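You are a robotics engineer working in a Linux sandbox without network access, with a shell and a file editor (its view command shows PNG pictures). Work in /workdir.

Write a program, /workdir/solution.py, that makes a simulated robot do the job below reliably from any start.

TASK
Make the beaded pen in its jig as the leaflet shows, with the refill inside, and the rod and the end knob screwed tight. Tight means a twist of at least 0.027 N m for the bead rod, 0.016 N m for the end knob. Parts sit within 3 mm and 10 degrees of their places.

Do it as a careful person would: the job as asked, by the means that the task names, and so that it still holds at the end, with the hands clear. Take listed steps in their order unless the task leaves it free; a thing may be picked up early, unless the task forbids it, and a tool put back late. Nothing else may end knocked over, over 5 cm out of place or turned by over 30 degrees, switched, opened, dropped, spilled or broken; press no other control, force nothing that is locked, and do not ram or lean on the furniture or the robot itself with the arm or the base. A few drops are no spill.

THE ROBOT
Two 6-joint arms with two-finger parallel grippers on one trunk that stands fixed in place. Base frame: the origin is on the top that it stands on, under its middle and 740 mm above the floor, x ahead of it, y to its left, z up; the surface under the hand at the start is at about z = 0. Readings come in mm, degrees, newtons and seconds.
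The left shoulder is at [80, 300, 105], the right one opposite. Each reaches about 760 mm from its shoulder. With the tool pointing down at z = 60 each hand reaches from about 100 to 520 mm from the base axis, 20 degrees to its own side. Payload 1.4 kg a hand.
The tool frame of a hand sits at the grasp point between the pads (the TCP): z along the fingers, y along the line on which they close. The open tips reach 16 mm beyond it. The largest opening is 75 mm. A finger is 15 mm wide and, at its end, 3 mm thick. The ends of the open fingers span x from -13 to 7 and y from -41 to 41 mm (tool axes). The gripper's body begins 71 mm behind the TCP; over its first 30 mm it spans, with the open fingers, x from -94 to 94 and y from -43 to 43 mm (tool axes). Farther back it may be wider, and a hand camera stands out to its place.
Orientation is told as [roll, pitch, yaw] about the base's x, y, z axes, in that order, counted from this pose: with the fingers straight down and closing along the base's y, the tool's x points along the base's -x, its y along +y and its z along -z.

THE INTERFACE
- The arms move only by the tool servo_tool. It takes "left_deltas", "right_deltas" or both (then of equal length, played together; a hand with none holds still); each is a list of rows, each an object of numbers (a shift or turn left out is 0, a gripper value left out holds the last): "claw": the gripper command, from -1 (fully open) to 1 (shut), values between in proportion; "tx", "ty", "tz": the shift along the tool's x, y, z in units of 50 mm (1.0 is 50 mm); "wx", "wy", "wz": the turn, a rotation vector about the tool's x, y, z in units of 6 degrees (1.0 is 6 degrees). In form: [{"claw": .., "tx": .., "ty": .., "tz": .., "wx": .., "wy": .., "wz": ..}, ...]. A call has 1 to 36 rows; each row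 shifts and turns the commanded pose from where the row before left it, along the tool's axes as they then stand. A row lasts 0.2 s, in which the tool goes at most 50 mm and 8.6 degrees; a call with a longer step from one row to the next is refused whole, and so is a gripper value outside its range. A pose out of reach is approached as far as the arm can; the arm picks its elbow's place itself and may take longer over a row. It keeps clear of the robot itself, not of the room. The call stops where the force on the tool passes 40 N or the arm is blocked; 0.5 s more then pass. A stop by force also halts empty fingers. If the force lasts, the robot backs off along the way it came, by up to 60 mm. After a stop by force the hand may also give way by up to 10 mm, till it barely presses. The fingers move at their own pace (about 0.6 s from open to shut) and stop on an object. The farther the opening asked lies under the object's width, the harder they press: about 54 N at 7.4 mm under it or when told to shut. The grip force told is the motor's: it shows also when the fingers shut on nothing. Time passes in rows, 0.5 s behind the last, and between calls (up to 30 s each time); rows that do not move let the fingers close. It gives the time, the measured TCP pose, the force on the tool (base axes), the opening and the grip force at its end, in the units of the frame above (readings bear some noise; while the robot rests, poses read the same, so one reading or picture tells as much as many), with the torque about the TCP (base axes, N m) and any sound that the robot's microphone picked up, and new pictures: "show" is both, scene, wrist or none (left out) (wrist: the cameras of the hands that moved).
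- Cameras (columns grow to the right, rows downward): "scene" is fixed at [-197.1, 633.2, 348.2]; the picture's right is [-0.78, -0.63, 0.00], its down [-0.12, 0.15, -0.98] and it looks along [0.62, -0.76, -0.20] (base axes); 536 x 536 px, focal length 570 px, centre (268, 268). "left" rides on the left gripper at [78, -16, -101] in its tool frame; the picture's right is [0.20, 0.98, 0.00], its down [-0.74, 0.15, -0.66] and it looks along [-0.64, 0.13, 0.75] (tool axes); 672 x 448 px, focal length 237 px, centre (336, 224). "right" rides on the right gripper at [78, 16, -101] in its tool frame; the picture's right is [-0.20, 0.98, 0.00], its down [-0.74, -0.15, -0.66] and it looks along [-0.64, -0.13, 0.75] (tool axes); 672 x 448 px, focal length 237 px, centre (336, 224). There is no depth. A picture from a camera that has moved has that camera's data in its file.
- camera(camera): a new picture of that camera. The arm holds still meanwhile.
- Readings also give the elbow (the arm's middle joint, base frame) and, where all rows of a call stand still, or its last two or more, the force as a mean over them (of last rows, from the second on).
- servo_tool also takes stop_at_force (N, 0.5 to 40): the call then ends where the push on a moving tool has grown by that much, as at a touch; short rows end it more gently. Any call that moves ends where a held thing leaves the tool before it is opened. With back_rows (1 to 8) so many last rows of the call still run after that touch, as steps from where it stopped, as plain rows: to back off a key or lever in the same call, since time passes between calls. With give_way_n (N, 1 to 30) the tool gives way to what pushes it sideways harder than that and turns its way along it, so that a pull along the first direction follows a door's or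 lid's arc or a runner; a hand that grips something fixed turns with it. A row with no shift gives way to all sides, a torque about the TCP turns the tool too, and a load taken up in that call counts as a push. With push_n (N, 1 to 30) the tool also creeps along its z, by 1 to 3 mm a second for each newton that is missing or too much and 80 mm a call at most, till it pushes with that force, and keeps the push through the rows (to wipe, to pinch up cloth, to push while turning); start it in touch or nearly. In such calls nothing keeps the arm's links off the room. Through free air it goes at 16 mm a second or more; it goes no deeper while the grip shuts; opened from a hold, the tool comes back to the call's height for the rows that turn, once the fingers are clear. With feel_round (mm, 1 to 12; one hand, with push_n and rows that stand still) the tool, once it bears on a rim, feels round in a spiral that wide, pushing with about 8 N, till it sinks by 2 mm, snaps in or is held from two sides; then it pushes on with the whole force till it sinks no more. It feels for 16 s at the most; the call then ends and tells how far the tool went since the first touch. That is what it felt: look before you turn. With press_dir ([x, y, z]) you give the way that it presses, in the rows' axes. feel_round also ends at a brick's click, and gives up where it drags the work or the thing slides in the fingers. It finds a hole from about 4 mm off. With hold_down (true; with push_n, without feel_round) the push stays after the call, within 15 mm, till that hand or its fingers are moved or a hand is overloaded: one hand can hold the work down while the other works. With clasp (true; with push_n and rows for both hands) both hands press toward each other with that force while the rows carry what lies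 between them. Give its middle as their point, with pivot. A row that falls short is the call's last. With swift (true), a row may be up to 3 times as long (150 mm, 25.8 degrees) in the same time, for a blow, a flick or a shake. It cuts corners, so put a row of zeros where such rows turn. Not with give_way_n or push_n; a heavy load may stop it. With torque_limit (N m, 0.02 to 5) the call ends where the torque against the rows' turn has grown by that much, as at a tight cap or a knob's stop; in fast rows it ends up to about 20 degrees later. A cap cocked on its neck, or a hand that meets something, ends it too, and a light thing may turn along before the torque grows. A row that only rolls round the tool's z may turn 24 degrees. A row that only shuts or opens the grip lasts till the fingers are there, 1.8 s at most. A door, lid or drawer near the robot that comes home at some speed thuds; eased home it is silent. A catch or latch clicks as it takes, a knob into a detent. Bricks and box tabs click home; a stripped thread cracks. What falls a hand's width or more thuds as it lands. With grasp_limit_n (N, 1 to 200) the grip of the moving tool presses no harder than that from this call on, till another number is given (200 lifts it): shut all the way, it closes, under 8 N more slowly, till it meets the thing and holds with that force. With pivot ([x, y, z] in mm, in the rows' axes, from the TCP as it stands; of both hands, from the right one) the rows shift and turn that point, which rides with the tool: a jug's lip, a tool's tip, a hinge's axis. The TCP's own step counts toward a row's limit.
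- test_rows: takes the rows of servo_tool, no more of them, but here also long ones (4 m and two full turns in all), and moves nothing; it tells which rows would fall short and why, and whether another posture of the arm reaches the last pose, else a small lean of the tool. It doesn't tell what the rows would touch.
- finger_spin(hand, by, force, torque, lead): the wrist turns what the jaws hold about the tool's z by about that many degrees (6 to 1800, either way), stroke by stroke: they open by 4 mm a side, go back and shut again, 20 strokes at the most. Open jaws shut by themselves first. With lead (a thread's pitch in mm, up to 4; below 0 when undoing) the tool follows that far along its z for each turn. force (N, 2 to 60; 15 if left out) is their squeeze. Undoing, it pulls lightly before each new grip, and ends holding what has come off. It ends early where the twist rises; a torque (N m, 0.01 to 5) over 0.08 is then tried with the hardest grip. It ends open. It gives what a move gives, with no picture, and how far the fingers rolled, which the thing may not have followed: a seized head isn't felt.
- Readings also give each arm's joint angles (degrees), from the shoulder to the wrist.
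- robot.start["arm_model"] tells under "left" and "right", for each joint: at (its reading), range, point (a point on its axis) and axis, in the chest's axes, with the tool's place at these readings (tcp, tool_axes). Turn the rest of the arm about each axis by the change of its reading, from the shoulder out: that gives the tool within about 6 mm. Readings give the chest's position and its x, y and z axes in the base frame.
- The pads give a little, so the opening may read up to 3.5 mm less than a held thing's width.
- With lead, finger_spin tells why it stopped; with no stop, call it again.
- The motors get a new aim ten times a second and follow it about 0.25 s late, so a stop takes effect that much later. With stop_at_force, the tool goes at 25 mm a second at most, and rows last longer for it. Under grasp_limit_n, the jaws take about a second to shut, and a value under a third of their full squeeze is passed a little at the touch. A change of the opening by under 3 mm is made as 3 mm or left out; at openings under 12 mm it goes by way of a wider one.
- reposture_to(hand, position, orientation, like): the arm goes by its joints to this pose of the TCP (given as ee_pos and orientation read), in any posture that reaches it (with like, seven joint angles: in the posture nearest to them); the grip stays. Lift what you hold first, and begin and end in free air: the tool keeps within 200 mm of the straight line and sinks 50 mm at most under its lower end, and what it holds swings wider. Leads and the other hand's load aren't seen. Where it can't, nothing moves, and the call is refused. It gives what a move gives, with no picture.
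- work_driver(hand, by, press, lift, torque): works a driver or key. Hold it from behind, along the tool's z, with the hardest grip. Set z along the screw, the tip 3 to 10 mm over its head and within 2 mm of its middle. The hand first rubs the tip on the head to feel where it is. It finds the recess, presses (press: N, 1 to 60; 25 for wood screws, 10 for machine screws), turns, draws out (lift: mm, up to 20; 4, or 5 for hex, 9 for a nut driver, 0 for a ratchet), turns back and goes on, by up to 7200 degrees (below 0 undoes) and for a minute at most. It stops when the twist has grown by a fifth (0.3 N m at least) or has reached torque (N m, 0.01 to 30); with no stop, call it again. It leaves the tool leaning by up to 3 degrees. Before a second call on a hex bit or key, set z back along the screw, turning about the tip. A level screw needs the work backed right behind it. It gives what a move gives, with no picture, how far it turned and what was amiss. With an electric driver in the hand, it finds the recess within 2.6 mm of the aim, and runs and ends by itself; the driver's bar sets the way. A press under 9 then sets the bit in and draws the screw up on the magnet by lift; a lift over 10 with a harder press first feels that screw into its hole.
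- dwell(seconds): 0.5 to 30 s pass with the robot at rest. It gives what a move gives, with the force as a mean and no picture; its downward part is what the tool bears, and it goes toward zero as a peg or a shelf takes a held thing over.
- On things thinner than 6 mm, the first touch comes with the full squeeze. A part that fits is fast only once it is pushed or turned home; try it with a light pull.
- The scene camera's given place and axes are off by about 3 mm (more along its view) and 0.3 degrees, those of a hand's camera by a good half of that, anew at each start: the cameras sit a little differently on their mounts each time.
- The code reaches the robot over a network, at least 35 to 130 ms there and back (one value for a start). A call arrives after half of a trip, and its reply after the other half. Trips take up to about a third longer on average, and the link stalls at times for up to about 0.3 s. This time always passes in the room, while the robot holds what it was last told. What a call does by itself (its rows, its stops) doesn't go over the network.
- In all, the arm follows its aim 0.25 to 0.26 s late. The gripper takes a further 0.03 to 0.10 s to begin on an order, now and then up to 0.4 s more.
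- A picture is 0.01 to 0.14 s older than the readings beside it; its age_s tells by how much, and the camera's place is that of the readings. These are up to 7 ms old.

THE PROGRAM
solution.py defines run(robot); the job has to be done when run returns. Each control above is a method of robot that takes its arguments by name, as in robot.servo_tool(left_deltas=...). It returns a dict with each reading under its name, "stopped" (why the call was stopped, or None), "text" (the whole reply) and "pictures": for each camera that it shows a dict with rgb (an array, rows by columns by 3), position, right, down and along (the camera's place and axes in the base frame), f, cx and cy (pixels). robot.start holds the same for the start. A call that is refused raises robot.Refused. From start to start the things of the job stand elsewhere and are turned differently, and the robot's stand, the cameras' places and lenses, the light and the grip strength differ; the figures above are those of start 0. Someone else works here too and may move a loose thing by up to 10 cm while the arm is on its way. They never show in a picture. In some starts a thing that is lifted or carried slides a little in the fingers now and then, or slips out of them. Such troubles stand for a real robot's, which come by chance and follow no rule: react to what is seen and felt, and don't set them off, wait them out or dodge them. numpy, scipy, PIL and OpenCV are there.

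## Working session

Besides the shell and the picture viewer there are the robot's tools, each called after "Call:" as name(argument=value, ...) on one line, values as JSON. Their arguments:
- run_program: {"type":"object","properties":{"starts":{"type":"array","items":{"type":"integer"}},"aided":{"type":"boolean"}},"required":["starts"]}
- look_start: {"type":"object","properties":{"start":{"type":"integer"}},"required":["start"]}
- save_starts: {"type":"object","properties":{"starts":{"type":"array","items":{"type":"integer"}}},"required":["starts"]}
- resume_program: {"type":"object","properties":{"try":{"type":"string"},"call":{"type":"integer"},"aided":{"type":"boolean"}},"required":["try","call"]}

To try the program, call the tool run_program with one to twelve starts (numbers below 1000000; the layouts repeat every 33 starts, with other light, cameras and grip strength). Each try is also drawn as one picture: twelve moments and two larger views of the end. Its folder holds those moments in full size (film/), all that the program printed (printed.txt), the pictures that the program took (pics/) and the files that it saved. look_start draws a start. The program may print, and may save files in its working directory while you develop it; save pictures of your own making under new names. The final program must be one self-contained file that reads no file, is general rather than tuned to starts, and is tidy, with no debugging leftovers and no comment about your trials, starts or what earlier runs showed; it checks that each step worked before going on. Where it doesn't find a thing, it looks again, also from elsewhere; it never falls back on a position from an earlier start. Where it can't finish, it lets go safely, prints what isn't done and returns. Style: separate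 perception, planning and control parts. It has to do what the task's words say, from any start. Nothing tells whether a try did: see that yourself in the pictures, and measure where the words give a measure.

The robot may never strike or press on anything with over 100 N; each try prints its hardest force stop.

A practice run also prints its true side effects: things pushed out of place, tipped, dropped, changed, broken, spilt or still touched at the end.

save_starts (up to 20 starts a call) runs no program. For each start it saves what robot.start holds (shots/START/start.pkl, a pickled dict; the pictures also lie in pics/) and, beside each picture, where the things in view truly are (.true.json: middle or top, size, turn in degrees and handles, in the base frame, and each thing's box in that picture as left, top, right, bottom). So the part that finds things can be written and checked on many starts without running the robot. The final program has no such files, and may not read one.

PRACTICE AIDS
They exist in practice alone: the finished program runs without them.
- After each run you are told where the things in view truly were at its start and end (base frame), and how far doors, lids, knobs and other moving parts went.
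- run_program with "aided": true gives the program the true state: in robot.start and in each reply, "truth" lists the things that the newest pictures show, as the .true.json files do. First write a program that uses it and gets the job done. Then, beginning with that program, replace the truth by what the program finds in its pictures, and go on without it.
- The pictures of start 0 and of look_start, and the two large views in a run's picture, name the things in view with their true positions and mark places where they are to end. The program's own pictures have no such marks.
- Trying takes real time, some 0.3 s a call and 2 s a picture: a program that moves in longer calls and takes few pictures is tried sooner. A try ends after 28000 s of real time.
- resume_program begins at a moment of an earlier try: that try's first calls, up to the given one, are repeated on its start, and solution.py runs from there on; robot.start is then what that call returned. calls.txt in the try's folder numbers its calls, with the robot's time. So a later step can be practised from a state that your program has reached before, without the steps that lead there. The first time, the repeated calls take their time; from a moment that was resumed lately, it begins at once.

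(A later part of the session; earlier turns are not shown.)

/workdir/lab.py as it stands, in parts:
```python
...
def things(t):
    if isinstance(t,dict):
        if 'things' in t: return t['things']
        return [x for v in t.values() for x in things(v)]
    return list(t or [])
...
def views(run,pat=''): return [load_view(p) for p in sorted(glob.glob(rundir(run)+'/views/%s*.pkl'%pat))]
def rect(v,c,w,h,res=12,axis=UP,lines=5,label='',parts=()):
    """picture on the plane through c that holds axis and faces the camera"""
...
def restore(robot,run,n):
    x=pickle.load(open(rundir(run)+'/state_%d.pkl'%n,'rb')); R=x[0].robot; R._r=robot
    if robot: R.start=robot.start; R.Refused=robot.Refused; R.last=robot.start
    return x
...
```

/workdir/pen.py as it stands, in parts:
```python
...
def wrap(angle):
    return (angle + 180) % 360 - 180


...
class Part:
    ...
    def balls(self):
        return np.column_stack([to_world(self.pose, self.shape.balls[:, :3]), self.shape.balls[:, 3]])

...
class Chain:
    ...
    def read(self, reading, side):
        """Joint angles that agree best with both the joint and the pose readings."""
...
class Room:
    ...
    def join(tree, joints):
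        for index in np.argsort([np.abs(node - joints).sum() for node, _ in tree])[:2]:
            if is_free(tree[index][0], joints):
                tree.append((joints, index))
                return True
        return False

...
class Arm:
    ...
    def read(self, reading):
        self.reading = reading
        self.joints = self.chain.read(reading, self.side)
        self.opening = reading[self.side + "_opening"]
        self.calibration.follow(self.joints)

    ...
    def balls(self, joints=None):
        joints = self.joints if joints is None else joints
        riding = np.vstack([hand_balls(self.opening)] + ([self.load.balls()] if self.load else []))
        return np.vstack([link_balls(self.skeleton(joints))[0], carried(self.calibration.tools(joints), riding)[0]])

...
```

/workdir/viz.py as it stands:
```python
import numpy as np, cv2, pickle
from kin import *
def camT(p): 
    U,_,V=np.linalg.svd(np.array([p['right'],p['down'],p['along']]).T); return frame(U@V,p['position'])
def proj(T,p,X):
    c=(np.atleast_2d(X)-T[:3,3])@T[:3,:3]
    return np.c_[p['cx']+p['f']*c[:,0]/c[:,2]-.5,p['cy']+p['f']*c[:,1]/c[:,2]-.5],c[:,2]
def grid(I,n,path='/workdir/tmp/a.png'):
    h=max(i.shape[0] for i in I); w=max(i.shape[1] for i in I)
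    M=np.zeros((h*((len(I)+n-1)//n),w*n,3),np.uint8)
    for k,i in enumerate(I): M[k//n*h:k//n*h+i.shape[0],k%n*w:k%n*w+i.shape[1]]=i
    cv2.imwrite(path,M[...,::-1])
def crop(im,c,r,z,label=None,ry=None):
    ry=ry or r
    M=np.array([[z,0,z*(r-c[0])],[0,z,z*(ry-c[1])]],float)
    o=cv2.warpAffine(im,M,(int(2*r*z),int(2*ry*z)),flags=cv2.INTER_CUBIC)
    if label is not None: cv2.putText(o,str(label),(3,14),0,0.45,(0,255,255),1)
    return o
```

Call:
run_program(starts=[38,51,52,54,55,56,59,60,61,62,63,64], aided=true)

```text
start 38: the program ran to its end; ended at 1160 s after 650 calls; force stops 0; side effects: none; picture: runs/038_start38/film.png
truly, at the start (base frame, mm): ink refill middle [339.0, 205.0, 39.0], turned -90.0 degrees; teal bead middle [466.0, 9.0, 7.0], turned -55.0 degrees; spacer bead middle [306.0, -131.0, 11.0], turned -109.0 degrees; pink bead middle [446.0, -74.0, 10.0], turned -155.0 degrees; spacer bead middle [351.0, -196.0, 11.0], turned -80.0 degrees; yellow bead middle [400.0, 247.0, 7.0], turned 63.0 degrees; spacer bead middle [375.0, -161.0, 11.0], turned -65.0 degrees; purple bead middle [200.0, -138.0, 7.0], turned -49.0 degrees; bead rod middle [340.0, 250.0, 58.0], turned -90.0 degrees; end knob middle [333.0, -41.0, 7.0], turned 12.0 degrees; white bead middle [385.0, -205.0, 24.0], turned -90.0 degrees; orange bead middle [340.0, -160.0, 24.0], turned -90.0 degrees; pen barrel middle [340.0, 50.0, 44.0], turned -90.0 degrees; leaflet middle [613.0, 40.0, 133.0], turned -89.0 degrees
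truly, at the end (base frame, mm): teal bead middle [340.0, 50.0, 97.0], turned -49.0 degrees; spacer bead middle [340.0, 50.0, 151.0], turned -29.0 degrees; pink bead middle [340.0, 50.0, 119.0], turned -157.0 degrees; spacer bead middle [340.0, 50.0, 107.0], turned -80.0 degrees; yellow bead middle [340.0, 50.0, 141.0], turned -163.0 degrees; spacer bead middle [340.0, 50.0, 131.0], turned -39.0 degrees; purple bead middle [340.0, 49.0, 160.0], turned -12.0 degrees; bead rod middle [340.0, 50.0, 124.0], turned -129.0 degrees; end knob middle [340.0, 50.0, 175.0], turned 24.0 degrees; white bead middle [385.0, -205.0, 24.0], turned -90.0 degrees; orange bead middle [340.0, -160.0, 24.0], turned -90.0 degrees
The pen is complete.

start 51: the program ran to its end; ended at 1140 s after 647 calls; force stops 0; side effects: none; picture: runs/038_start51/film.png
truly, at the start (base frame, mm): ink refill middle [339.0, 155.0, 39.0], turned -90.0 degrees; teal bead middle [205.0, 56.0, 7.0], turned -84.0 degrees; spacer bead middle [313.0, -169.0, 11.0], turned -76.0 degrees; pink bead middle [433.0, -96.0, 10.0], turned -146.0 degrees; spacer bead middle [319.0, -246.0, 11.0], turned -87.0 degrees; yellow bead middle [308.0, -75.0, 7.0], turned -172.0 degrees; spacer bead middle [305.0, -203.0, 11.0], turned -95.0 degrees; purple bead middle [270.0, 3.0, 7.0], turned 45.0 degrees; bead rod middle [340.0, 200.0, 58.0], turned -90.0 degrees; end knob middle [419.0, 58.0, 7.0], turned -63.0 degrees; white bead middle [385.0, -255.0, 24.0], turned -90.0 degrees; orange bead middle [340.0, -210.0, 24.0], turned -90.0 degrees; pen barrel middle [340.0, 0.0, 44.0], turned -90.0 degrees; leaflet middle [620.0, 25.0, 133.0], turned -103.0 degrees
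truly, at the end (base frame, mm): teal bead middle [340.0, 0.0, 97.0], turned -74.0 degrees; spacer bead middle [340.0, 0.0, 107.0], turned -50.0 degrees; pink bead middle [340.0, 0.0, 119.0], turned -133.0 degrees; spacer bead middle [340.0, 0.0, 151.0], turned -128.0 degrees; yellow bead middle [340.0, 0.0, 141.0], turned -58.0 degrees; spacer bead middle [340.0, 0.0, 131.0], turned -99.0 degrees; purple bead middle [340.0, 0.0, 160.0], turned 1.0 degrees; bead rod middle [340.0, 0.0, 124.0], turned -126.0 degrees; end knob middle [340.0, 0.0, 175.0], turned -82.0 degrees; orange bead middle [340.0, -210.0, 24.0], turned -90.0 degrees; white bead middle [385.0, -255.0, 24.0], turned -90.0 degrees; pen barrel middle [340.0, 0.0, 44.0], turned -97.0 degrees
The pen is complete.

start 52: the program ran to its end; ended at 1115 s after 645 calls; force stops 0; side effects: none; picture: runs/038_start52/film.png
truly, at the start (base frame, mm): ink refill middle [339.0, 205.0, 39.0], turned -90.0 degrees; teal bead middle [326.0, -266.0, 7.0], turned -179.0 degrees; spacer bead middle [306.0, -126.0, 11.0], turned -82.0 degrees; pink bead middle [449.0, -63.0, 10.0], turned -145.0 degrees; spacer bead middle [294.0, -190.0, 11.0], turned -82.0 degrees; yellow bead middle [226.0, -197.0, 7.0], turned 153.0 degrees; spacer bead middle [345.0, -124.0, 11.0], turned -79.0 degrees; purple bead middle [435.0, 195.0, 7.0], turned -149.0 degrees; bead rod middle [340.0, 250.0, 58.0], turned -90.0 degrees; end knob middle [420.0, 2.0, 7.0], turned 8.0 degrees; white bead middle [385.0, -205.0, 24.0], turned -90.0 degrees; orange bead middle [340.0, -160.0, 24.0], turned -90.0 degrees; pen barrel middle [340.0, 50.0, 44.0], turned -90.0 degrees; leaflet middle [612.0,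 134.0, 133.0], turned -84.0 degrees
truly, at the end (base frame, mm): teal bead middle [340.0, 50.0, 97.0], turned -173.0 degrees; spacer bead middle [340.0, 50.0, 131.0], turned -55.0 degrees; pink bead middle [340.0, 50.0, 119.0], turned -163.0 degrees; spacer bead middle [340.0, 50.0, 107.0], turned -151.0 degrees; yellow bead middle [343.0, 52.0, 141.0], turned 121.0 degrees; spacer bead middle [340.0, 50.0, 151.0], turned -158.0 degrees; purple bead middle [340.0, 50.0, 160.0], turned 1.0 degrees; bead rod middle [340.0, 50.0, 124.0], turned -127.0 degrees; end knob middle [340.0, 50.0, 175.0], turned 19.0 degrees; white bead middle [385.0, -205.0, 24.0], turned -90.0 degrees; orange bead middle [340.0, -160.0, 24.0], turned -90.0 degrees; pen barrel middle [340.0, 50.0, 44.0], turned -96.0 degrees; leaflet middle [612.0, 134.0, 133.0], turned -84.0 degrees
The pen is complete.

start 54: the program ran to its end; ended at 1140 s after 621 calls; force stops 0; side effects: none; picture: runs/038_start54/film.png
truly, at the start (base frame, mm): teal bead middle [328.0, -347.0, 7.0], turned -147.0 degrees; spacer bead middle [325.0, -170.0, 11.0], turned -96.0 degrees; pink bead middle [312.0, -113.0, 10.0], turned 45.0 degrees; spacer bead middle [375.0, -182.0, 11.0], turned -79.0 degrees; yellow bead middle [441.0, 165.0, 7.0], turned -150.0 degrees; spacer bead middle [353.0, -251.0, 11.0], turned -71.0 degrees; purple bead middle [264.0, 40.0, 7.0], turned 97.0 degrees; bead rod middle [340.0, 200.0, 58.0], turned -90.0 degrees; end knob middle [345.0, -30.0, 15.0], turned -98.0 degrees; white bead middle [385.0, -255.0, 24.0], turned -90.0 degrees; orange bead middle [340.0, -210.0, 24.0], turned -90.0 degrees; pen barrel middle [340.0, 0.0, 44.0],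 turned -90.0 degrees; leaflet middle [617.0, -42.0, 133.0], turned -85.0 degrees
truly, at the end (base frame, mm): teal bead middle [340.0, 0.0, 97.0], turned -94.0 degrees; spacer bead middle [340.0, 0.0, 151.0], turned -73.0 degrees; pink bead middle [340.0, 0.0, 119.0], turned 48.0 degrees; spacer bead middle [340.0, 0.0, 107.0], turned -90.0 degrees; yellow bead middle [340.0, 0.0, 141.0], turned 171.0 degrees; spacer bead middle [340.0, 0.0, 131.0], turned -43.0 degrees; purple bead middle [340.0, 0.0, 160.0], turned 88.0 degrees; bead rod middle [340.0, 0.0, 124.0], turned -126.0 degrees; end knob middle [340.0, 0.0, 175.0], turned 161.0 degrees; orange bead middle [340.0, -210.0, 24.0], turned -90.0 degrees; white bead middle [385.0, -255.0, 24.0], turned -90.0 degrees; pen barrel middle [340.0, 0.0, 44.0], turned -97.0 degrees
The pen is complete.

start 55: the program ran to its end; ended at 1084 s after 589 calls; force stops 0; side effects: none; picture: runs/038_start55/film.png
truly, at the start (base frame, mm): teal bead middle [209.0, -41.0, 7.0], turned 147.0 degrees; spacer bead middle [327.0, -227.0, 11.0], turned -95.0 degrees; pink bead middle [421.0, -182.0, 10.0], turned -36.0 degrees; spacer bead middle [334.0, -295.0, 11.0], turned -116.0 degrees; yellow bead middle [419.0, -20.0, 7.0], turned 34.0 degrees; spacer bead middle [294.0, -229.0, 11.0], turned -100.0 degrees; purple bead middle [297.0, 28.0, 7.0], turned -80.0 degrees; bead rod middle [340.0, 150.0, 58.0], turned -90.0 degrees; end knob middle [246.0, -19.0, 7.0], turned 130.0 degrees; white bead middle [385.0, -305.0, 24.0], turned -90.0 degrees; orange bead middle [340.0, -260.0, 24.0], turned -90.0 degrees; pen barrel middle [340.0, -50.0, 44.0], turned -90.0 degrees; leaflet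 middle [582.0, 46.0, 133.0], turned -82.0 degrees
truly, at the end (base frame, mm): teal bead middle [340.0, -50.0, 97.0], turned 125.0 degrees; spacer bead middle [340.0, -50.0, 107.0], turned -104.0 degrees; pink bead middle [340.0, -50.0, 119.0], turned -26.0 degrees; spacer bead middle [340.0, -50.0, 151.0], turned 15.0 degrees; yellow bead middle [340.0, -50.0, 141.0], turned 149.0 degrees; spacer bead middle [340.0, -50.0, 131.0], turned -152.0 degrees; purple bead middle [340.0, -50.0, 160.0], turned -87.0 degrees; bead rod middle [340.0, -50.0, 124.0], turned -125.0 degrees; end knob middle [340.0, -50.0, 175.0], turned 107.0 degrees; orange bead middle [340.0, -260.0, 24.0], turned -90.0 degrees; white bead middle [385.0, -305.0, 24.0], turned -90.0 degrees; pen barrel middle [340.0, -50.0, 44.0], turned -97.0 degrees
The pen is complete.

start 56: the program ran to its end; ended at 1054 s after 586 calls; force stops 0; side effects: none; picture: runs/038_start56/film.png
truly, at the start (base frame, mm): teal bead middle [433.0, -156.0, 7.0], turned -54.0 degrees; spacer bead middle [274.0, -180.0, 11.0], turned -93.0 degrees; pink bead middle [304.0, 100.0, 10.0], turned -107.0 degrees; spacer bead middle [332.0, -182.0, 11.0], turned -102.0 degrees; yellow bead middle [359.0, -115.0, 7.0], turned -128.0 degrees; spacer bead middle [273.0, -243.0, 11.0], turned -102.0 degrees; purple bead middle [174.0, 66.0, 7.0], turned 54.0 degrees; bead rod middle [290.0, 200.0, 58.0], turned -90.0 degrees; end knob middle [210.0, 88.0, 7.0], turned -163.0 degrees; white bead middle [335.0, -255.0, 24.0], turned -90.0 degrees; orange bead middle [290.0, -210.0, 24.0], turned -90.0 degrees; pen barrel middle [290.0, 0.0, 44.0], turned -90.0 degrees; leaflet middle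 [604.0, 45.0, 133.0], turned -83.0 degrees
truly, at the end (base frame, mm): teal bead middle [290.0, 0.0, 97.0], turned -34.0 degrees; spacer bead middle [290.0, 0.0, 107.0], turned -71.0 degrees; pink bead middle [290.0, 0.0, 119.0], turned -112.0 degrees; spacer bead middle [290.0, 0.0, 151.0], turned -170.0 degrees; yellow bead middle [290.0, 0.0, 141.0], turned -122.0 degrees; spacer bead middle [290.0, 0.0, 131.0], turned -48.0 degrees; purple bead middle [290.0, 1.0, 160.0], turned 39.0 degrees; bead rod middle [290.0, 0.0, 124.0], turned -129.0 degrees; end knob middle [290.0, 0.0, 175.0], turned -170.0 degrees; white bead middle [335.0, -255.0, 24.0], turned -90.0 degrees; orange bead middle [290.0, -210.0, 24.0], turned -90.0 degrees; pen barrel middle [290.0, 0.0, 44.0], turned -97.0 degrees
The pen is complete.

start 59: the program ran to its end; ended at 1074 s after 569 calls; force stops 0; side effects: none; picture: runs/038_start59/film.png
truly, at the start (base frame, mm): ink refill middle [339.0, 155.0, 39.0], turned -90.0 degrees; teal bead middle [216.0, -94.0, 7.0], turned -60.0 degrees; spacer bead middle [305.0, -170.0, 11.0], turned -95.0 degrees; pink bead middle [220.0, 66.0, 10.0], turned -91.0 degrees; spacer bead middle [354.0, -254.0, 11.0], turned -113.0 degrees; yellow bead middle [363.0, -299.0, 7.0], turned -54.0 degrees; spacer bead middle [306.0, -240.0, 11.0], turned -70.0 degrees; purple bead middle [475.0, 10.0, 7.0], turned 161.0 degrees; bead rod middle [340.0, 200.0, 58.0], turned -90.0 degrees; end knob middle [373.0, 8.0, 15.0], turned 39.0 degrees; white bead middle [385.0, -255.0, 24.0], turned -90.0 degrees; orange bead middle [340.0, -210.0, 24.0], turned -90.0 degrees; pen barrel middle [340.0, 0.0, 44.0], turned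 -90.0 degrees; leaflet middle [650.0, 23.0, 133.0], turned -96.0 degrees
truly, at the end (base frame, mm): teal bead middle [340.0, 0.0, 97.0], turned -71.0 degrees; spacer bead middle [340.0, 0.0, 151.0], turned -28.0 degrees; pink bead middle [340.0, 0.0, 119.0], turned -89.0 degrees; spacer bead middle [340.0, 0.0, 131.0], turned -74.0 degrees; yellow bead middle [340.0, 0.0, 141.0], turned 64.0 degrees; spacer bead middle [340.0, 0.0, 107.0], turned -77.0 degrees; purple bead middle [340.0, 0.0, 160.0], turned 143.0 degrees; bead rod middle [340.0, 0.0, 124.0], turned -124.0 degrees; end knob middle [340.0, 0.0, 175.0], turned 138.0 degrees; orange bead middle [340.0, -210.0, 24.0], turned -90.0 degrees; white bead middle [385.0, -255.0, 24.0], turned -90.0 degrees; pen barrel middle [340.0, 0.0, 44.0], turned -97.0 degrees
The pen is complete.

start 60: the program ran to its end; ended at 1069 s after 562 calls; force stops 0; side effects: none; picture: runs/038_start60/film.png
truly, at the start (base frame, mm): ink refill middle [339.0, 155.0, 39.0], turned -90.0 degrees; teal bead middle [427.0, -131.0, 7.0], turned 156.0 degrees; spacer bead middle [302.0, -175.0, 11.0], turned -91.0 degrees; pink bead middle [361.0, -335.0, 10.0], turned -171.0 degrees; spacer bead middle [310.0, -258.0, 11.0], turned -92.0 degrees; yellow bead middle [316.0, -78.0, 7.0], turned -91.0 degrees; spacer bead middle [340.0, -243.0, 11.0], turned -71.0 degrees; purple bead middle [266.0, 161.0, 7.0], turned -60.0 degrees; bead rod middle [340.0, 200.0, 58.0], turned -90.0 degrees; end knob middle [319.0, 245.0, 15.0], turned 134.0 degrees; white bead middle [385.0, -255.0, 24.0], turned -90.0 degrees; orange bead middle [340.0, -210.0, 24.0], turned -90.0 degrees; leaflet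 middle [640.0, 77.0, 133.0], turned -102.0 degrees
truly, at the end (base frame, mm): teal bead middle [340.0, 0.0, 97.0], turned 173.0 degrees; spacer bead middle [340.0, 0.0, 131.0], turned 15.0 degrees; pink bead middle [340.0, 0.0, 119.0], turned -124.0 degrees; spacer bead middle [340.0, 0.0, 107.0], turned -15.0 degrees; yellow bead middle [340.0, 0.0, 141.0], turned -162.0 degrees; spacer bead middle [340.0, 0.0, 151.0], turned -129.0 degrees; purple bead middle [340.0, 0.0, 160.0], turned -111.0 degrees; bead rod middle [340.0, 0.0, 124.0], turned -127.0 degrees; end knob middle [340.0, 0.0, 175.0], turned 90.0 degrees; orange bead middle [340.0, -210.0, 24.0], turned -90.0 degrees; white bead middle [385.0, -255.0, 24.0], turned -90.0 degrees; pen barrel middle [340.0, 0.0, 44.0], turned -97.0 degrees
The pen is complete.

start 61: the program ran to its end; ended at 973 s after 543 calls; force stops 0; side effects: none; picture: runs/038_start61/film.png
truly, at the start (base frame, mm): ink refill middle [289.0, 155.0, 39.0], turned -90.0 degrees; teal bead middle [196.0, -34.0, 7.0], turned 118.0 degrees; spacer bead middle [301.0, -165.0, 11.0], turned -109.0 degrees; pink bead middle [179.0, -99.0, 10.0], turned -55.0 degrees; yellow bead middle [388.0, 9.0, 7.0], turned -17.0 degrees; purple bead middle [367.0, -101.0, 7.0], turned 167.0 degrees; bead rod middle [290.0, 200.0, 58.0], turned -90.0 degrees; end knob middle [232.0, 6.0, 7.0], turned 7.0 degrees; white bead middle [335.0, -255.0, 24.0], turned -90.0 degrees; leaflet middle [514.0, 86.0, 133.0], turned -90.0 degrees; pen barrel middle [290.0, 0.0, 44.0], turned -90.0 degrees
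truly, at the end (base frame, mm): teal bead middle [290.0, 0.0, 97.0], turned 103.0 degrees; spacer bead middle [290.0, 0.0, 151.0], turned -76.0 degrees; pink bead middle [290.0, 0.0, 119.0], turned -73.0 degrees; spacer bead middle [290.0, 0.0, 107.0], turned -6.0 degrees; yellow bead middle [290.0, 0.0, 141.0], turned -9.0 degrees; spacer bead middle [290.0, 0.0, 131.0], turned -42.0 degrees; purple bead middle [290.0, 0.0, 160.0], turned 179.0 degrees; bead rod middle [290.0, 0.0, 124.0], turned -127.0 degrees; end knob middle [290.0, 0.0, 175.0], turned -8.0 degrees; white bead middle [335.0, -255.0, 24.0], turned -90.0 degrees; orange bead middle [290.0, -210.0, 24.0], turned -90.0 degrees; leaflet middle [514.0, 86.0, 133.0], turned -90.0 degrees
The pen is complete.

start 62: the program ran to its end; ended at 1176 s after 634 calls; force stops 0; side effects: none; picture: runs/038_start62/film.png
truly, at the start (base frame, mm): teal bead middle [233.0, -244.0, 7.0], turned 93.0 degrees; spacer bead middle [353.0, -219.0, 11.0], turned -95.0 degrees; pink bead middle [451.0, -53.0, 10.0], turned 99.0 degrees; spacer bead middle [313.0, -293.0, 11.0], turned -119.0 degrees; yellow bead middle [281.0, -42.0, 7.0], turned 50.0 degrees; spacer bead middle [306.0, -248.0, 11.0], turned -97.0 degrees; purple bead middle [437.0, -117.0, 7.0], turned -172.0 degrees; bead rod middle [340.0, 150.0, 58.0], turned -90.0 degrees; end knob middle [260.0, 40.0, 7.0], turned 145.0 degrees; white bead middle [385.0, -305.0, 24.0], turned -90.0 degrees; orange bead middle [340.0, -260.0, 24.0], turned -90.0 degrees; pen barrel middle [340.0, -50.0, 44.0], turned -90.0 degrees; leaflet middle [587.0, 41.0, 133.0], turned -87.0 degrees
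truly, at the end (base frame, mm): teal bead middle [340.0, -50.0, 97.0], turned 152.0 degrees; spacer bead middle [340.0, -50.0, 151.0], turned -40.0 degrees; pink bead middle [340.0, -50.0, 119.0], turned 107.0 degrees; spacer bead middle [340.0, -50.0, 107.0], turned -73.0 degrees; yellow bead middle [340.0, -50.0, 141.0], turned 89.0 degrees; spacer bead middle [340.0, -50.0, 131.0], turned -87.0 degrees; purple bead middle [340.0, -50.0, 160.0], turned 66.0 degrees; bead rod middle [340.0, -50.0, 124.0], turned -122.0 degrees; end knob middle [340.0, -50.0, 175.0], turned 146.0 degrees; orange bead middle [340.0, -260.0, 24.0], turned -90.0 degrees; white bead middle [385.0, -305.0, 24.0], turned -90.0 degrees; pen barrel middle [340.0, -50.0, 44.0], turned -96.0 degrees
The pen is complete.

start 63: the program ran to its end; ended at 1179 s after 606 calls; force stops 0; side effects: none; picture: runs/038_start63/film.png
truly, at the start (base frame, mm): ink refill middle [289.0, 105.0, 39.0], turned -90.0 degrees; teal bead middle [236.0, -139.0, 7.0], turned -125.0 degrees; spacer bead middle [258.0, -219.0, 11.0], turned -91.0 degrees; pink bead middle [431.0, -260.0, 10.0], turned 81.0 degrees; spacer bead middle [262.0, -293.0, 11.0], turned -98.0 degrees; yellow bead middle [340.0, -174.0, 7.0], turned 124.0 degrees; spacer bead middle [293.0, -294.0, 11.0], turned -84.0 degrees; purple bead middle [198.0, -289.0, 7.0], turned -133.0 degrees; bead rod middle [290.0, 150.0, 58.0], turned -90.0 degrees; white bead middle [335.0, -305.0, 24.0], turned -90.0 degrees; orange bead middle [290.0, -260.0, 24.0], turned -90.0 degrees; pen barrel middle [290.0, -50.0, 44.0], turned -90.0 degrees; leaflet middle [549.0, 41.0, 133.0], turned -72.0 degrees
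truly, at the end (base frame, mm): teal bead middle [290.0, -50.0, 97.0], turned -126.0 degrees; spacer bead middle [290.0, -50.0, 131.0], turned -25.0 degrees; pink bead middle [290.0, -50.0, 119.0], turned 113.0 degrees; spacer bead middle [290.0, -50.0, 107.0], turned -115.0 degrees; yellow bead middle [290.0, -50.0, 141.0], turned 83.0 degrees; spacer bead middle [290.0, -50.0, 151.0], turned -119.0 degrees; purple bead middle [290.0, -50.0, 160.0], turned -164.0 degrees; bead rod middle [290.0, -50.0, 124.0], turned -142.0 degrees; end knob middle [290.0, -50.0, 175.0], turned -35.0 degrees; orange bead middle [290.0, -260.0, 24.0], turned -90.0 degrees; white bead middle [335.0, -305.0, 24.0], turned -90.0 degrees; pen barrel middle [290.0, -50.0, 44.0], turned -96.0 degrees; leaflet middle [549.0, 41.0, 133.0], turned -72.0 degrees
The pen is complete.

start 64: the program ran to its end; ended at 1073 s after 585 calls; force stops 0; side effects: none; picture: runs/038_start64/film.png
truly, at the start (base frame, mm): ink refill middle [339.0, 205.0, 39.0], turned -90.0 degrees; teal bead middle [464.0, -76.0, 7.0], turned 118.0 degrees; spacer bead middle [375.0, -162.0, 11.0], turned -97.0 degrees; pink bead middle [242.0, -137.0, 10.0], turned -56.0 degrees; spacer bead middle [350.0, -196.0, 11.0], turned -105.0 degrees; yellow bead middle [341.0, -13.0, 7.0], turned -117.0 degrees; spacer bead middle [306.0, -170.0, 11.0], turned -89.0 degrees; purple bead middle [333.0, 128.0, 7.0], turned -76.0 degrees; bead rod middle [340.0, 250.0, 58.0], turned -90.0 degrees; end knob middle [211.0, -22.0, 7.0], turned 18.0 degrees; white bead middle [385.0, -205.0, 24.0], turned -90.0 degrees; orange bead middle [340.0, -160.0, 24.0], turned -90.0 degrees; pen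 barrel middle [340.0, 50.0, 44.0], turned -90.0 degrees; leaflet middle [616.0, 96.0, 133.0], turned -83.0 degrees
truly, at the end (base frame, mm): teal bead middle [340.0, 50.0, 97.0], turned 134.0 degrees; spacer bead middle [340.0, 50.0, 151.0], turned -70.0 degrees; pink bead middle [340.0, 50.0, 119.0], turned -54.0 degrees; spacer bead middle [340.0, 50.0, 107.0], turned -99.0 degrees; yellow bead middle [340.0, 50.0, 141.0], turned -162.0 degrees; spacer bead middle [340.0, 50.0, 131.0], turned 2.0 degrees; purple bead middle [340.0, 50.0, 160.0], turned -161.0 degrees; bead rod middle [340.0, 50.0, 124.0], turned -127.0 degrees; end knob middle [340.0, 50.0, 175.0], turned 0.0 degrees; white bead middle [385.0, -205.0, 24.0], turned -90.0 degrees; orange bead middle [340.0, -160.0, 24.0], turned -90.0 degrees
The pen is complete.
```

```bash
cd /workdir; for d in runs/038_*; do echo "== $d: $(grep '^survey' $d/log.txt | cut -c1-200) $(grep UPRIGHT $d/log.txt | cut -c1-36 | tr '\n' ' ')"; grep -h "Trying\|RELAY\|SHOVE\|PUT_DOWN\|left the" $d/log.txt | cut -c1-150; done; sed -n '/PICK yellow/,/PICK purple/p' runs/038_start52/log.txt | cut -c1-170
```

```text
== runs/038_start38: survey [] extra [] UPRIGHT True [ -0.35  -0.52 175.  ]  
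Trying again, as the spacer bead is not where it was.
== runs/038_start51: survey [] extra [] UPRIGHT True [  0.05  -0.42 175.  ]  
Trying again, as the fingers did not shut on the spacer bead.
== runs/038_start52: survey [] extra [] UPRIGHT True [  0.11   0.03 175.  ]  
== runs/038_start54: survey [] extra [] UPRIGHT True [ -0.45   0.01 175.  ]  
Trying again, as the purple bead is not where it was.
[438] RELAY
[438] SHOVE end kn [  5.1 -29.8  14.5] right [-33.   0.   0.] lean 41
[451] RELAY
[451] SHOVE end kn [-12.3 -18.4  14.7] right [-28.58  16.5    0.  ] lean 35
== runs/038_start55: survey [] extra [] UPRIGHT True [ -0.18  -0.21 175.  ]  
== runs/038_start56: survey [] extra [] UPRIGHT True [ -0.37  -0.02 175.  ]  
== runs/038_start59: survey [] extra [] UPRIGHT True [ -0.22  -0.05 175.  ]  
[387] RELAY
[397] PUT_DOWN
== runs/038_start60: survey [] extra [] UPRIGHT True [  0.35   0.07 175.  ]  
== runs/038_start61: survey [] extra [] UPRIGHT True [  0.74   0.35 175.  ]  
== runs/038_start62: survey [] extra [] UPRIGHT True [ -0.25   0.08 175.  ]  
== runs/038_start63: survey [] extra [] UPRIGHT True [ -0.4   -0.08 175.  ]  
Trying again, as the bead rod is not where it was.
Trying again, as the bead rod is not where it was.
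== runs/038_start64: survey [] extra [] UPRIGHT True [ -0.47  -0.25 175.  ]  
[347] PICK yellow [-113.8 -246.9    7.3] right 10.1 lean 25 open 28
   settle x4 [-0.4  -0.55  0.04]
   grip 15.0 11N [ 2.75 -0.1  10.38]
   [362] right off aim [ 0.09  0.95 -2.36  1.59  0.01 -0.06] rows 15 F [-0.6, -1.8, -0.8]
   [365] sight inhand [-0.09 -0.05  0.57] 0.0deg foot [  1.03  -0.39 188.99] off [-1.12 -1.17] pen tilt 0.8 
   settle x4 [ 0.37 -0.43  0.61]
   [372] sight inhand [ 0.14  0.04 -0.18] 0.0deg foot [  0.67   0.93 175.91] off [-1.19 -0.06] pen tilt 0.8 
   settle x4 [-0.33  0.06  0.48]
   [378] sight inhand [-0.12 -0.06  0.13] 0.0deg foot [  2.06   0.67 176.45] off [ 0.1 -0.5] pen tilt 0.9 
   [381] sight inhand [-0.05  0.05  0.16] 0.0deg foot [  2.44   1.09 169.36] off [ 0.34 -0.38] pen tilt 1.0 
   [386] height -0.26
[386] PICK spacer [   5.1 -173.9   10.8] right 5.8 lean 25 open 24
   settle x6 [ 2.2   3.27 -0.82]
   grip 10.8 7N [ 2.45 -0.22 15.32]
   [406] sight inhand [0.1  0.43 0.11] 1.4deg foot [ -2.79   0.5  187.12] off [-6.66  0.63] pen tilt 1.4 
   settle x6 [ 0.4  0.6 -1.7]
   [415] sight inhand [-0.13  0.02 -0.06] 0.4deg foot [  2.95  -0.88 178.38] off [-1.08 -1.13] pen tilt 1.5 
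   settle x3 [-0.06 -0.16  0.36]
   [420] sight inhand [-0.08 -0.08  0.14] 0.5deg foot [  3.68   0.15 175.92] off [-0.26  0.06] pen tilt 1.5 
   [423] sight inhand [ 0.1   0.15 -0.08] 0.3deg foot [  4.09   0.77 168.64] off [-0.39  0.11] pen tilt 1.8 
   [428] height -0.03
[428] PICK purple [ 95.2 144.9   7.6] left 8.5 lean 25 open 28
```

```bash
cd /workdir && cat > tmp/k4.py <<'E'
import sys; sys.path.insert(0,'/workdir')
from lab import *
from viz import grid
I=[]; last=None
V=[v for v in views('038_start52') if v.n>=378]
for v in V:
    T=[(tuple((np.array(t['centre'])-v.O).astype(int)),t['tilt'],t['yaw']) for t in things(v.truth) if t['name'] in('yellow bead','bead rod')]
    if T!=last: print(v.n,v.side,[([int(x) for x in a],b,c) for a,b,c in T])
    last=T
for v in [v for v in V if v.n in (385,386,406,427,428)]+V[-3:]:
    I.append(rect(v,[0,0,145],22,36,res=7,label='%d %s'%(v.n,v.side)))
grid(I,4)
E
python3 tmp/k4.py | head -50; sed -n '/PICK purple/,$p' runs/038_start52/log.txt | grep -v settle | cut -c1-150 | head -40
```

```text
378 left [([2, 1, 183], 7, 118.0), ([1, 0, 124], 1, -120.0)]
380 right [([2, 1, 176], 7, 118.0), ([1, 1, 124], 1, -120.0)]
385 left [([3, 0, 141], 1, 112.0), ([2, 0, 124], 1, -120.0)]
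422 right [([4, 0, 141], 2, 112.0), ([3, 0, 124], 2, -120.0)]
463 left [([3, 0, 141], 2, 112.0), ([3, -1, 124], 2, -120.0)]
468 left [([3, 0, 141], 1, 112.0), ([2, -1, 124], 1, -120.0)]
501 right [([5, 0, 141], 1, 107.0), ([1, -1, 124], 1, -123.0)]
508 right [([4, 1, 141], 1, 111.0), ([1, 0, 124], 1, -120.0)]
509 left [([4, 1, 141], 1, 114.0), ([1, 0, 124], 1, -120.0)]
513 left [([5, 2, 141], 1, 110.0), ([2, 1, 124], 1, -120.0)]
514 right [([5, 2, 141], 1, 111.0), ([2, 1, 124], 1, -120.0)]
517 left [([5, 2, 141], 1, 110.0), ([2, 1, 124], 1, -121.0)]
519 left [([5, 2, 141], 1, 111.0), ([2, 1, 124], 1, -121.0)]
521 left [([5, 2, 141], 1, 109.0), ([2, 1, 124], 1, -121.0)]
604 left [([3, 2, 141], 0, 121.0), ([0, 0, 124], 0, -127.0)]
606 left [([3, 2, 141], 0, 123.0), ([0, 0, 124], 0, -127.0)]
608 left [([3, 2, 141], 0, 122.0), ([0, 0, 124], 0, -127.0)]
639 left [([3, 2, 141], 0, 121.0), ([0, 0, 124], 0, -127.0)]
641 left [([3, 2, 141], 0, 123.0), ([0, 0, 124], 0, -127.0)]
644 right [([3, 2, 141], 0, 122.0), ([0, 0, 124], 0, -127.0)]
[428] PICK purple [ 95.2 144.9   7.6] left 8.5 lean 25 open 28
   grip 15.0 13N [ 2.17  0.18 10.24]
   [444] sight inhand [-0.62  0.03  0.67] 0.0deg foot [  0.16  -2.02 184.29] off [-4.01 -1.71] pen tilt 1.5 
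   [453] sight inhand [ 0.11  0.03 -0.18] 0.0deg foot [  3.91   0.84 176.42] off [-0.08  1.74] pen tilt 1.6 
   [461] sight inhand [ 0.12 -0.04 -0.14] 0.0deg foot [  3.59  -0.75 177.39] off [-0.32 -0.24] pen tilt 1.5 
   [464] sight inhand [-0.05 -0.    0.08] 0.0deg foot [  4.24  -1.56 170.21] off [ 0.58 -0.41] pen tilt 1.5 
   [469] height -0.24
[469] PICK end kn [ 80.3 -48.3   6.5] right 7.7 lean 25 open 24
   grip 12.0 6N [ 1.64 -0.15 12.57]
   [483] right off aim [-0.19  0.74 -2.1   1.01 -0.16  0.07] rows 12 F [-2.6, -2.8, -3.5]
   [486] sight inhand [-0.04 -0.15  0.02] 2.0deg foot [  1.95   0.89 190.6 ] off [-1.52  1.  ] pen tilt 1.2 
   [489] sight inhand [ 0.14  0.14 -0.05] 0.8deg foot [  1.77   0.02 176.88] off [-1.38  0.39] pen tilt 1.2 
   [495] sight inhand [-0.04 -0.11 -0.06] 1.2deg foot [  2.98  -0.86 177.94] off [-0.26 -1.02] pen tilt 1.2 
   [498] right off aim [ 0.23 -1.33  2.63 -1.31  0.23 -0.05] rows 3 F [1.3, 2.1, 1.8]
   [502] sight inhand [-0.5   0.13  0.3 ] 0.9deg foot [  3.17   0.68 176.9 ] off [1.08 1.48] pen tilt 0.9 
   [506] sight inhand [-0.01 -0.04  0.03] 1.1deg foot [  2.23  -0.83 176.18] off [ 0.42 -0.11] pen tilt 0.7 
   [509] sight inhand [ 0.09 -0.1   0.12] 1.3deg foot [  1.96   0.58 171.9 ] off [ 0.32 -0.19] pen tilt 0.7 
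   [510] right off aim [ 0.24 -1.4   2.14 -1.46  0.4  -0.14] rows 1 F [-2.6, -3.0, -2.7]
   [511] right off aim [ 0.31 -1.    2.13 -1.06  0.43  0.17] rows 2 F [1.0, -0.5, 0.3]
   [514] height 3.17
[514] SCREW
   [517] height 3.15
   [604] height 0.82
   [639] height 0.82
   TRUE bead rod [  0   0 124] y-127 t0 | end knob [  0   0 175] y19 t0 | pen barrel [ 0  0 44] y-96 t0
UPRIGHT True [  0.11   0.03 175.  ] [array([ 62.92, 148.91, 234.13]), array([-135.71,  -91.58,  232.19])]
state 644
[644] RECOVER
The pen is complete.
real 2313 s
```

View /workdir/tmp/a.png

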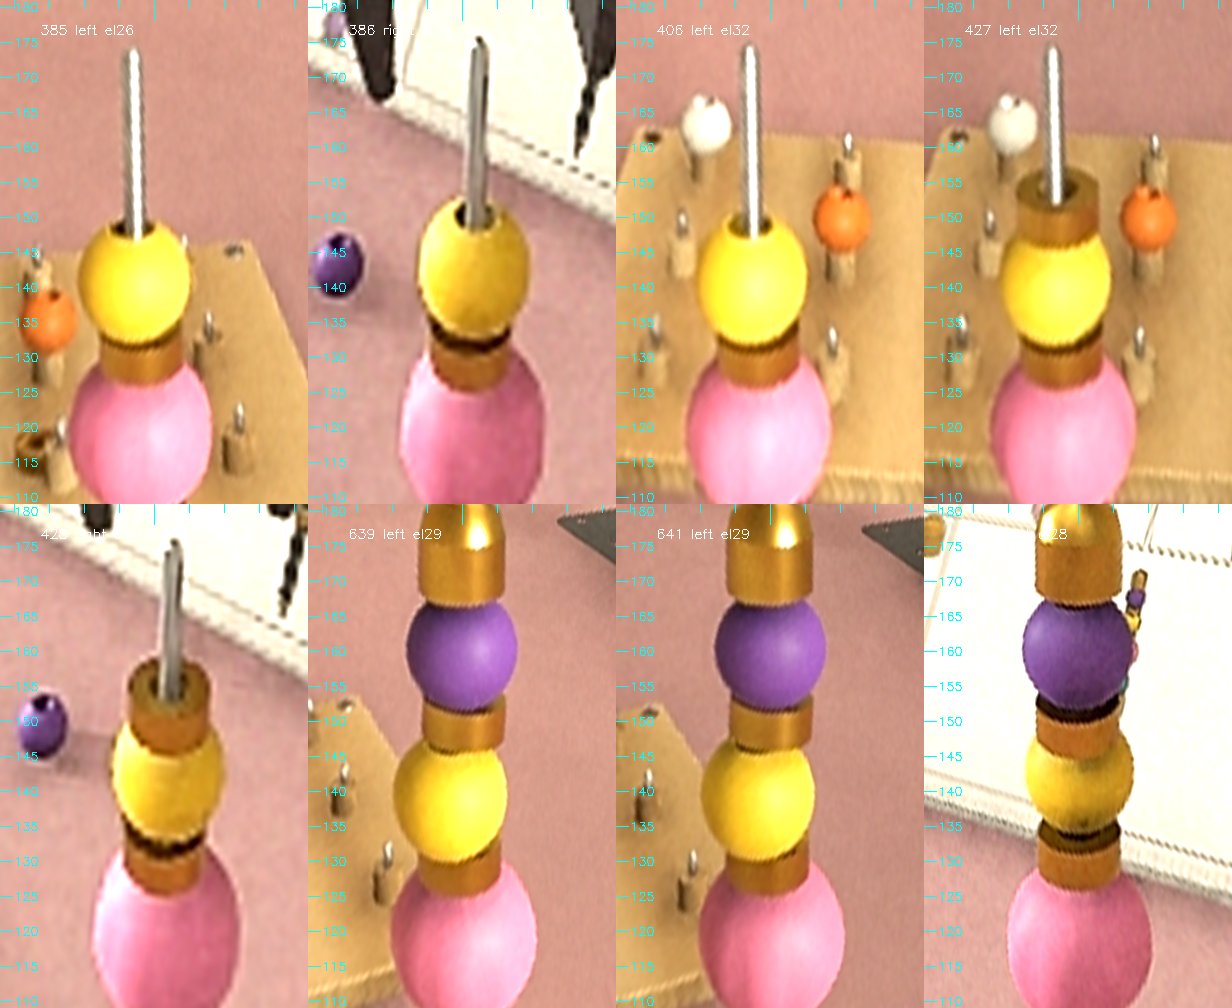

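```bash
cd /workdir && grep -n "^49[4-9]\|^50[0-2]" runs/038_start52/calls.txt | cut -c1-330; ls runs/038_start52; sed -n '/PICK end kn/,/SCREW/p' runs/038_start52/log.txt | cut -c1-150; cat > tmp/k5.py <<'E'
import sys; sys.path.insert(0,'/workdir')
from lab import *
for v in views('038_start52'):
    if 485<=v.n<=510:
        T=[(t['name'][:6],[int(x) for x in np.array(t['centre'])-v.O],t['tilt'],t['yaw']) for t in things(v.truth) if t['name'] not in('leaflet','white bead','orange bead')]
        print(v.n,v.side,v.joints if v.side=='right' else '', ' '.join('%s%s t%d y%d'%t for t in sorted(T,key=lambda t:t[1][2])) if v.n in(494,495,501,502) else '')
job=restore(None,'038_start52',644)[0]; print(job.arms[1].chain.low,job.arms[1].chain.high)
E
python3 tmp/k5.py
```

```text
494:494 735.9 s camera
495:495 736.1 s camera
496:496 737.4 s servo_tool
497:497 738.5 s servo_tool
498:498 739.7 s servo_tool
499:499 740.9 s servo_tool
500:500 742.1 s servo_tool
501:501 742.2 s camera
502:502 742.3 s camera
calls.txt
film
film.png
log.txt
pics
printed.txt
solution.py
state_32.pkl
state_644.pkl
survey_left.pkl
survey_right.pkl
views
[469] PICK end kn [ 80.3 -48.3   6.5] right 7.7 lean 25 open 24
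   settle x3 [0.62 0.19 0.27]
   grip 12.0 6N [ 1.64 -0.15 12.57]
   [483] right off aim [-0.19  0.74 -2.1   1.01 -0.16  0.07] rows 12 F [-2.6, -2.8, -3.5]
   [486] sight inhand [-0.04 -0.15  0.02] 2.0deg foot [  1.95   0.89 190.6 ] off [-1.52  1.  ] pen tilt 1.2 
   settle x0 [ 0.34 -0.1  -0.81]
   [489] sight inhand [ 0.14  0.14 -0.05] 0.8deg foot [  1.77   0.02 176.88] off [-1.38  0.39] pen tilt 1.2 
   settle x4 [-0.07  0.11 -0.74]
   [495] sight inhand [-0.04 -0.11 -0.06] 1.2deg foot [  2.98  -0.86 177.94] off [-0.26 -1.02] pen tilt 1.2 
   [498] right off aim [ 0.23 -1.33  2.63 -1.31  0.23 -0.05] rows 3 F [1.3, 2.1, 1.8]
   settle x5 [-0.14 -0.04 -0.49]
   [502] sight inhand [-0.5   0.13  0.3 ] 0.9deg foot [  3.17   0.68 176.9 ] off [1.08 1.48] pen tilt 0.9 
   settle x2 [ 0.01 -0.53  0.2 ]
   [506] sight inhand [-0.01 -0.04  0.03] 1.1deg foot [  2.23  -0.83 176.18] off [ 0.42 -0.11] pen tilt 0.7 
   [509] sight inhand [ 0.09 -0.1   0.12] 1.3deg foot [  1.96   0.58 171.9 ] off [ 0.32 -0.19] pen tilt 0.7 
   [510] right off aim [ 0.24 -1.4   2.14 -1.46  0.4  -0.14] rows 1 F [-2.6, -3.0, -2.7]
   [511] right off aim [ 0.31 -1.    2.13 -1.06  0.43  0.17] rows 2 F [1.0, -0.5, 0.3]
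   [514] height 3.17
[514] SCREW
485 right [50.68 33.9  41.09 81.39 90.58 -2.01] 
486 left  
488 right [50.63 35.7  40.79 82.28 90.88 -2.2 ] 
489 left  
494 right [50.71 35.9  40.38 82.57 90.8  -4.91] pen ba[0, 0, 44] t1 y-90 teal b[1, 0, 97] t1 y-135 spacer[1, 0, 107] t1 y-113 pink b[2, -1, 119] t1 y-123 bead r[2, -1, 124] t1 y-120 spacer[2, 0, 131] t1 y27 yellow[3, 0, 141] t1 y112 spacer[2, -1, 151] t1 y-149 purple[3, 0, 160] t1 y-174 end kn[3, -1, 184] t3 y19
495 left  pen ba[0, 0, 44] t1 y-90 teal b[1, 0, 97] t1 y-135 spacer[1, 0, 107] t1 y-113 pink b[2, -1, 119] t1 y-123 bead r[2, -1, 124] t1 y-120 spacer[2, 0, 131] t1 y27 yellow[3, 0, 141] t1 y112 spacer[2, -1, 151] t1 y-149 purple[3, 0, 160] t1 y-174 end kn[3, -1, 184] t3 y19
501 right [50.83 35.52 41.31 81.81 90.99 -4.41] pen ba[0, 0, 44] t1 y-93 teal b[1, 0, 97] t1 y-168 spacer[1, -1, 107] t1 y-146 pink b[1, -1, 119] t1 y-157 bead r[1, -1, 124] t1 y-123 spacer[1, -1, 131] t1 y-3 yellow[5, 0, 141] t1 y107 spacer[1, -1, 151] t4 y-30 purple[2, -1, 160] t4 y-37 end kn[3, 0, 183] t2 y24
502 left  pen ba[0, 0, 44] t1 y-93 teal b[1, 0, 97] t1 y-168 spacer[1, -1, 107] t1 y-146 pink b[1, -1, 119] t1 y-157 bead r[1, -1, 124] t1 y-123 spacer[1, -1, 131] t1 y-3 yellow[5, 0, 141] t1 y107 spacer[1, -1, 151] t5 y-23 purple[2, -1, 160] t4 y-29 end kn[3, 0, 183] t2 y24
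505 right [50.81 35.28 41.78 81.89 90.91 -4.36] 
506 left  
508 right [50.86 35.92 41.6  81.98 90.7  -4.61] 
509 left  
[-148.  -88.    2.  -88.    2. -118.] [173. 118. 175.  88. 178. 118.]
```

```bash
cd /workdir && cat > tmp/k6.py <<'E'
import sys,re; sys.path.insert(0,'/workdir')
from lab import *
# jolts of the pen between consecutive sightings while a part is lined up
from collections import Counter
tot=Counter(); ev=[]
def state(v):
    T=[(t['name'],np.array(t['centre'])-v.O,t['yaw']) for t in things(v.truth)]
    top=v.pen.balls()[:,2].max()
    return {(n[:4],round(c[2]/4)):(c,y) for n,c,y in T if np.hypot(*c[:2])<9 and 40<c[2]<165}
for d in sorted(sum((glob.glob('/workdir/runs/%s_*'%r) for r in sys.argv[1:]),[])):
    run=d.split('/')[-1]; prev=None
    for l in open(d+'/log.txt'):
        if 'PICK' in l: name=l.split()[2]; prev=None
        m=re.match(r'\s+\[(\d+)\] sight .* foot \[(.*?)\]',l)
        if not m: continue
        n=int(m[1]); z=float(m[2].split()[2]); s={}
        for v in views(run,'%03d'%n)+views(run,'%03d'%(n-1)): s.update(state(v))
        if prev and name not in('refill','bead'):
            phase='enter' if z<174 else 'first' if prev[2]>181 else 'later'; tot[phase]+=1
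            spin=[abs(wrap(s[k][1]-prev[1][k][1])) for k in s if k in prev[1]]
            move=[np.linalg.norm(s[k][0]-prev[1][k][0]) for k in s if k in prev[1]]
            if spin and max(spin)>=2: ev.append((phase,run[-7:],n,name,int(max(spin)),round(max(move),1)))
        prev=(n,s,z)
print(tot, Counter(e[0] for e in ev), Counter(e[0] for e in ev if e[4]>15))
for e in ev:
    if e[4]>15: print(*e,end='; ')
E
python3 tmp/k6.py 036 038
```

```text
Counter({'enter': 180, 'first': 177, 'later': 82}) Counter({'enter': 23, 'later': 2, 'first': 1}) Counter({'enter': 5, 'later': 2})
enter start40 451 end 26 1.4; enter start38 494 end 18 2.8; later start52 502 end 137 2.0; later start52 506 end 75 1.0; enter start52 509 end 52 1.4; enter start54 488 end 16 1.4; enter start60 426 end 31 2.0; 
```

```bash
cd /workdir && cat > tmp/k7.py <<'E'
import sys,re; sys.path.insert(0,'/workdir')
from lab import *
rows=[]
for d in sorted(sum((glob.glob('/workdir/runs/%s_*'%r) for r in sys.argv[1:]),[])):
    run=d.split('/')[-1]; txt=open(d+'/log.txt').read(); blocks=re.split(r'\n(?=\[\d+\] PICK)',txt)[1:]
    for b in blocks:
        m=re.match(r'\[\d+\] PICK (\S+) .* (left|right) ',b); S=re.findall(r'\[(\d+)\] sight',b)
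        if len(S)<3 or m[1] in('refill','bead'): continue
        v=views(run,'%03d'%(int(S[1])-1))[0]; seg=b[b.index('[%s] sight'%S[0]):b.index('[%s] sight'%S[-1])]
        rows.append((v.joints[2],v.joints[3],len(S),int(S[-1])-int(S[0]),len(re.findall('off aim.*rows 3 ',seg)),m[1]=='end'))
R=np.array(rows)
for lo,hi in ((20,42),(42,48),(48,55),(55,65),(65,80),(80,130)):
    k=(R[:,0]>=lo)&(R[:,0]<hi)
    if k.any(): print('J3 %d-%d n=%d J4 %.0f sights %.1f calls %.1f offaim %.2f knobs %d'%(lo,hi,k.sum(),*R[k,1:5].mean(0),R[k,5].sum()))
E
python3 tmp/k7.py 036 037 038; sed -n '/PICK bead/,/SCREW/p' runs/038_start63/log.txt | grep -v "settle\|sight" | cut -c1-200
```

```text
J3 20-42 n=3 J4 71 sights 4.7 calls 18.0 offaim 1.67 knobs 1
J3 42-48 n=9 J4 78 sights 3.8 calls 14.0 offaim 0.33 knobs 6
J3 48-55 n=25 J4 73 sights 3.7 calls 14.1 offaim 0.08 knobs 0
J3 55-65 n=29 J4 72 sights 3.6 calls 12.9 offaim 0.03 knobs 2
J3 65-80 n=83 J4 68 sights 3.5 calls 11.3 offaim 0.00 knobs 9
J3 80-130 n=59 J4 60 sights 3.5 calls 11.1 offaim 0.00 knobs 8
[64] PICK bead r [  0. 200.   8.] left 9.5 lean 25 open 15
Trying again, as the bead rod is not where it was.
[67] RECOVER
[67] SEARCH
   [73] right off aim [-0.04  0.56 -1.72  1.02  0.21  0.14] rows 17 F [-3.0, -2.8, -1.1]
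   [77] note ['bead r [ -0.1 200.2  10. ] t11/-66']
[77] EXAMINE
   [84] note ['bead r [ -0.5 199.5  10.6] t4/83']
[84] PICK bead r [ -0.5 199.5  10.6] t4/83 left 9.4 lean 25 open 15
Trying again, as the bead rod is not where it was.
[87] RECOVER
[87] SEARCH
   [97] note ['bead r [ -0.5 201.4  10. ] t8/133']
[97] EXAMINE
   [103] note []
[103] SEARCH
   [107] right off aim [-0.17 -1.38  2.09 -1.26  0.07 -0.03] rows 18 F [1.8, 2.5, 0.7]
   [111] right off aim [ 1.54  0.12 -0.11 -0.22  0.63  1.12] rows 17 F [0.1, 0.7, 0.9]
   [113] note ['bead r [  0.3 201.   10.3] t15/-180']
[113] EXAMINE
   [119] note ['bead r [  0.5 199.7  11. ] t19/178']
[119] PICK bead r [  0.5 199.7  11. ] t19/178 left 9.1 lean 45 open 15
   grip 2.1 19N [21.17  0.66 51.42]
   [150] height 2.69
[150] SCREW
```

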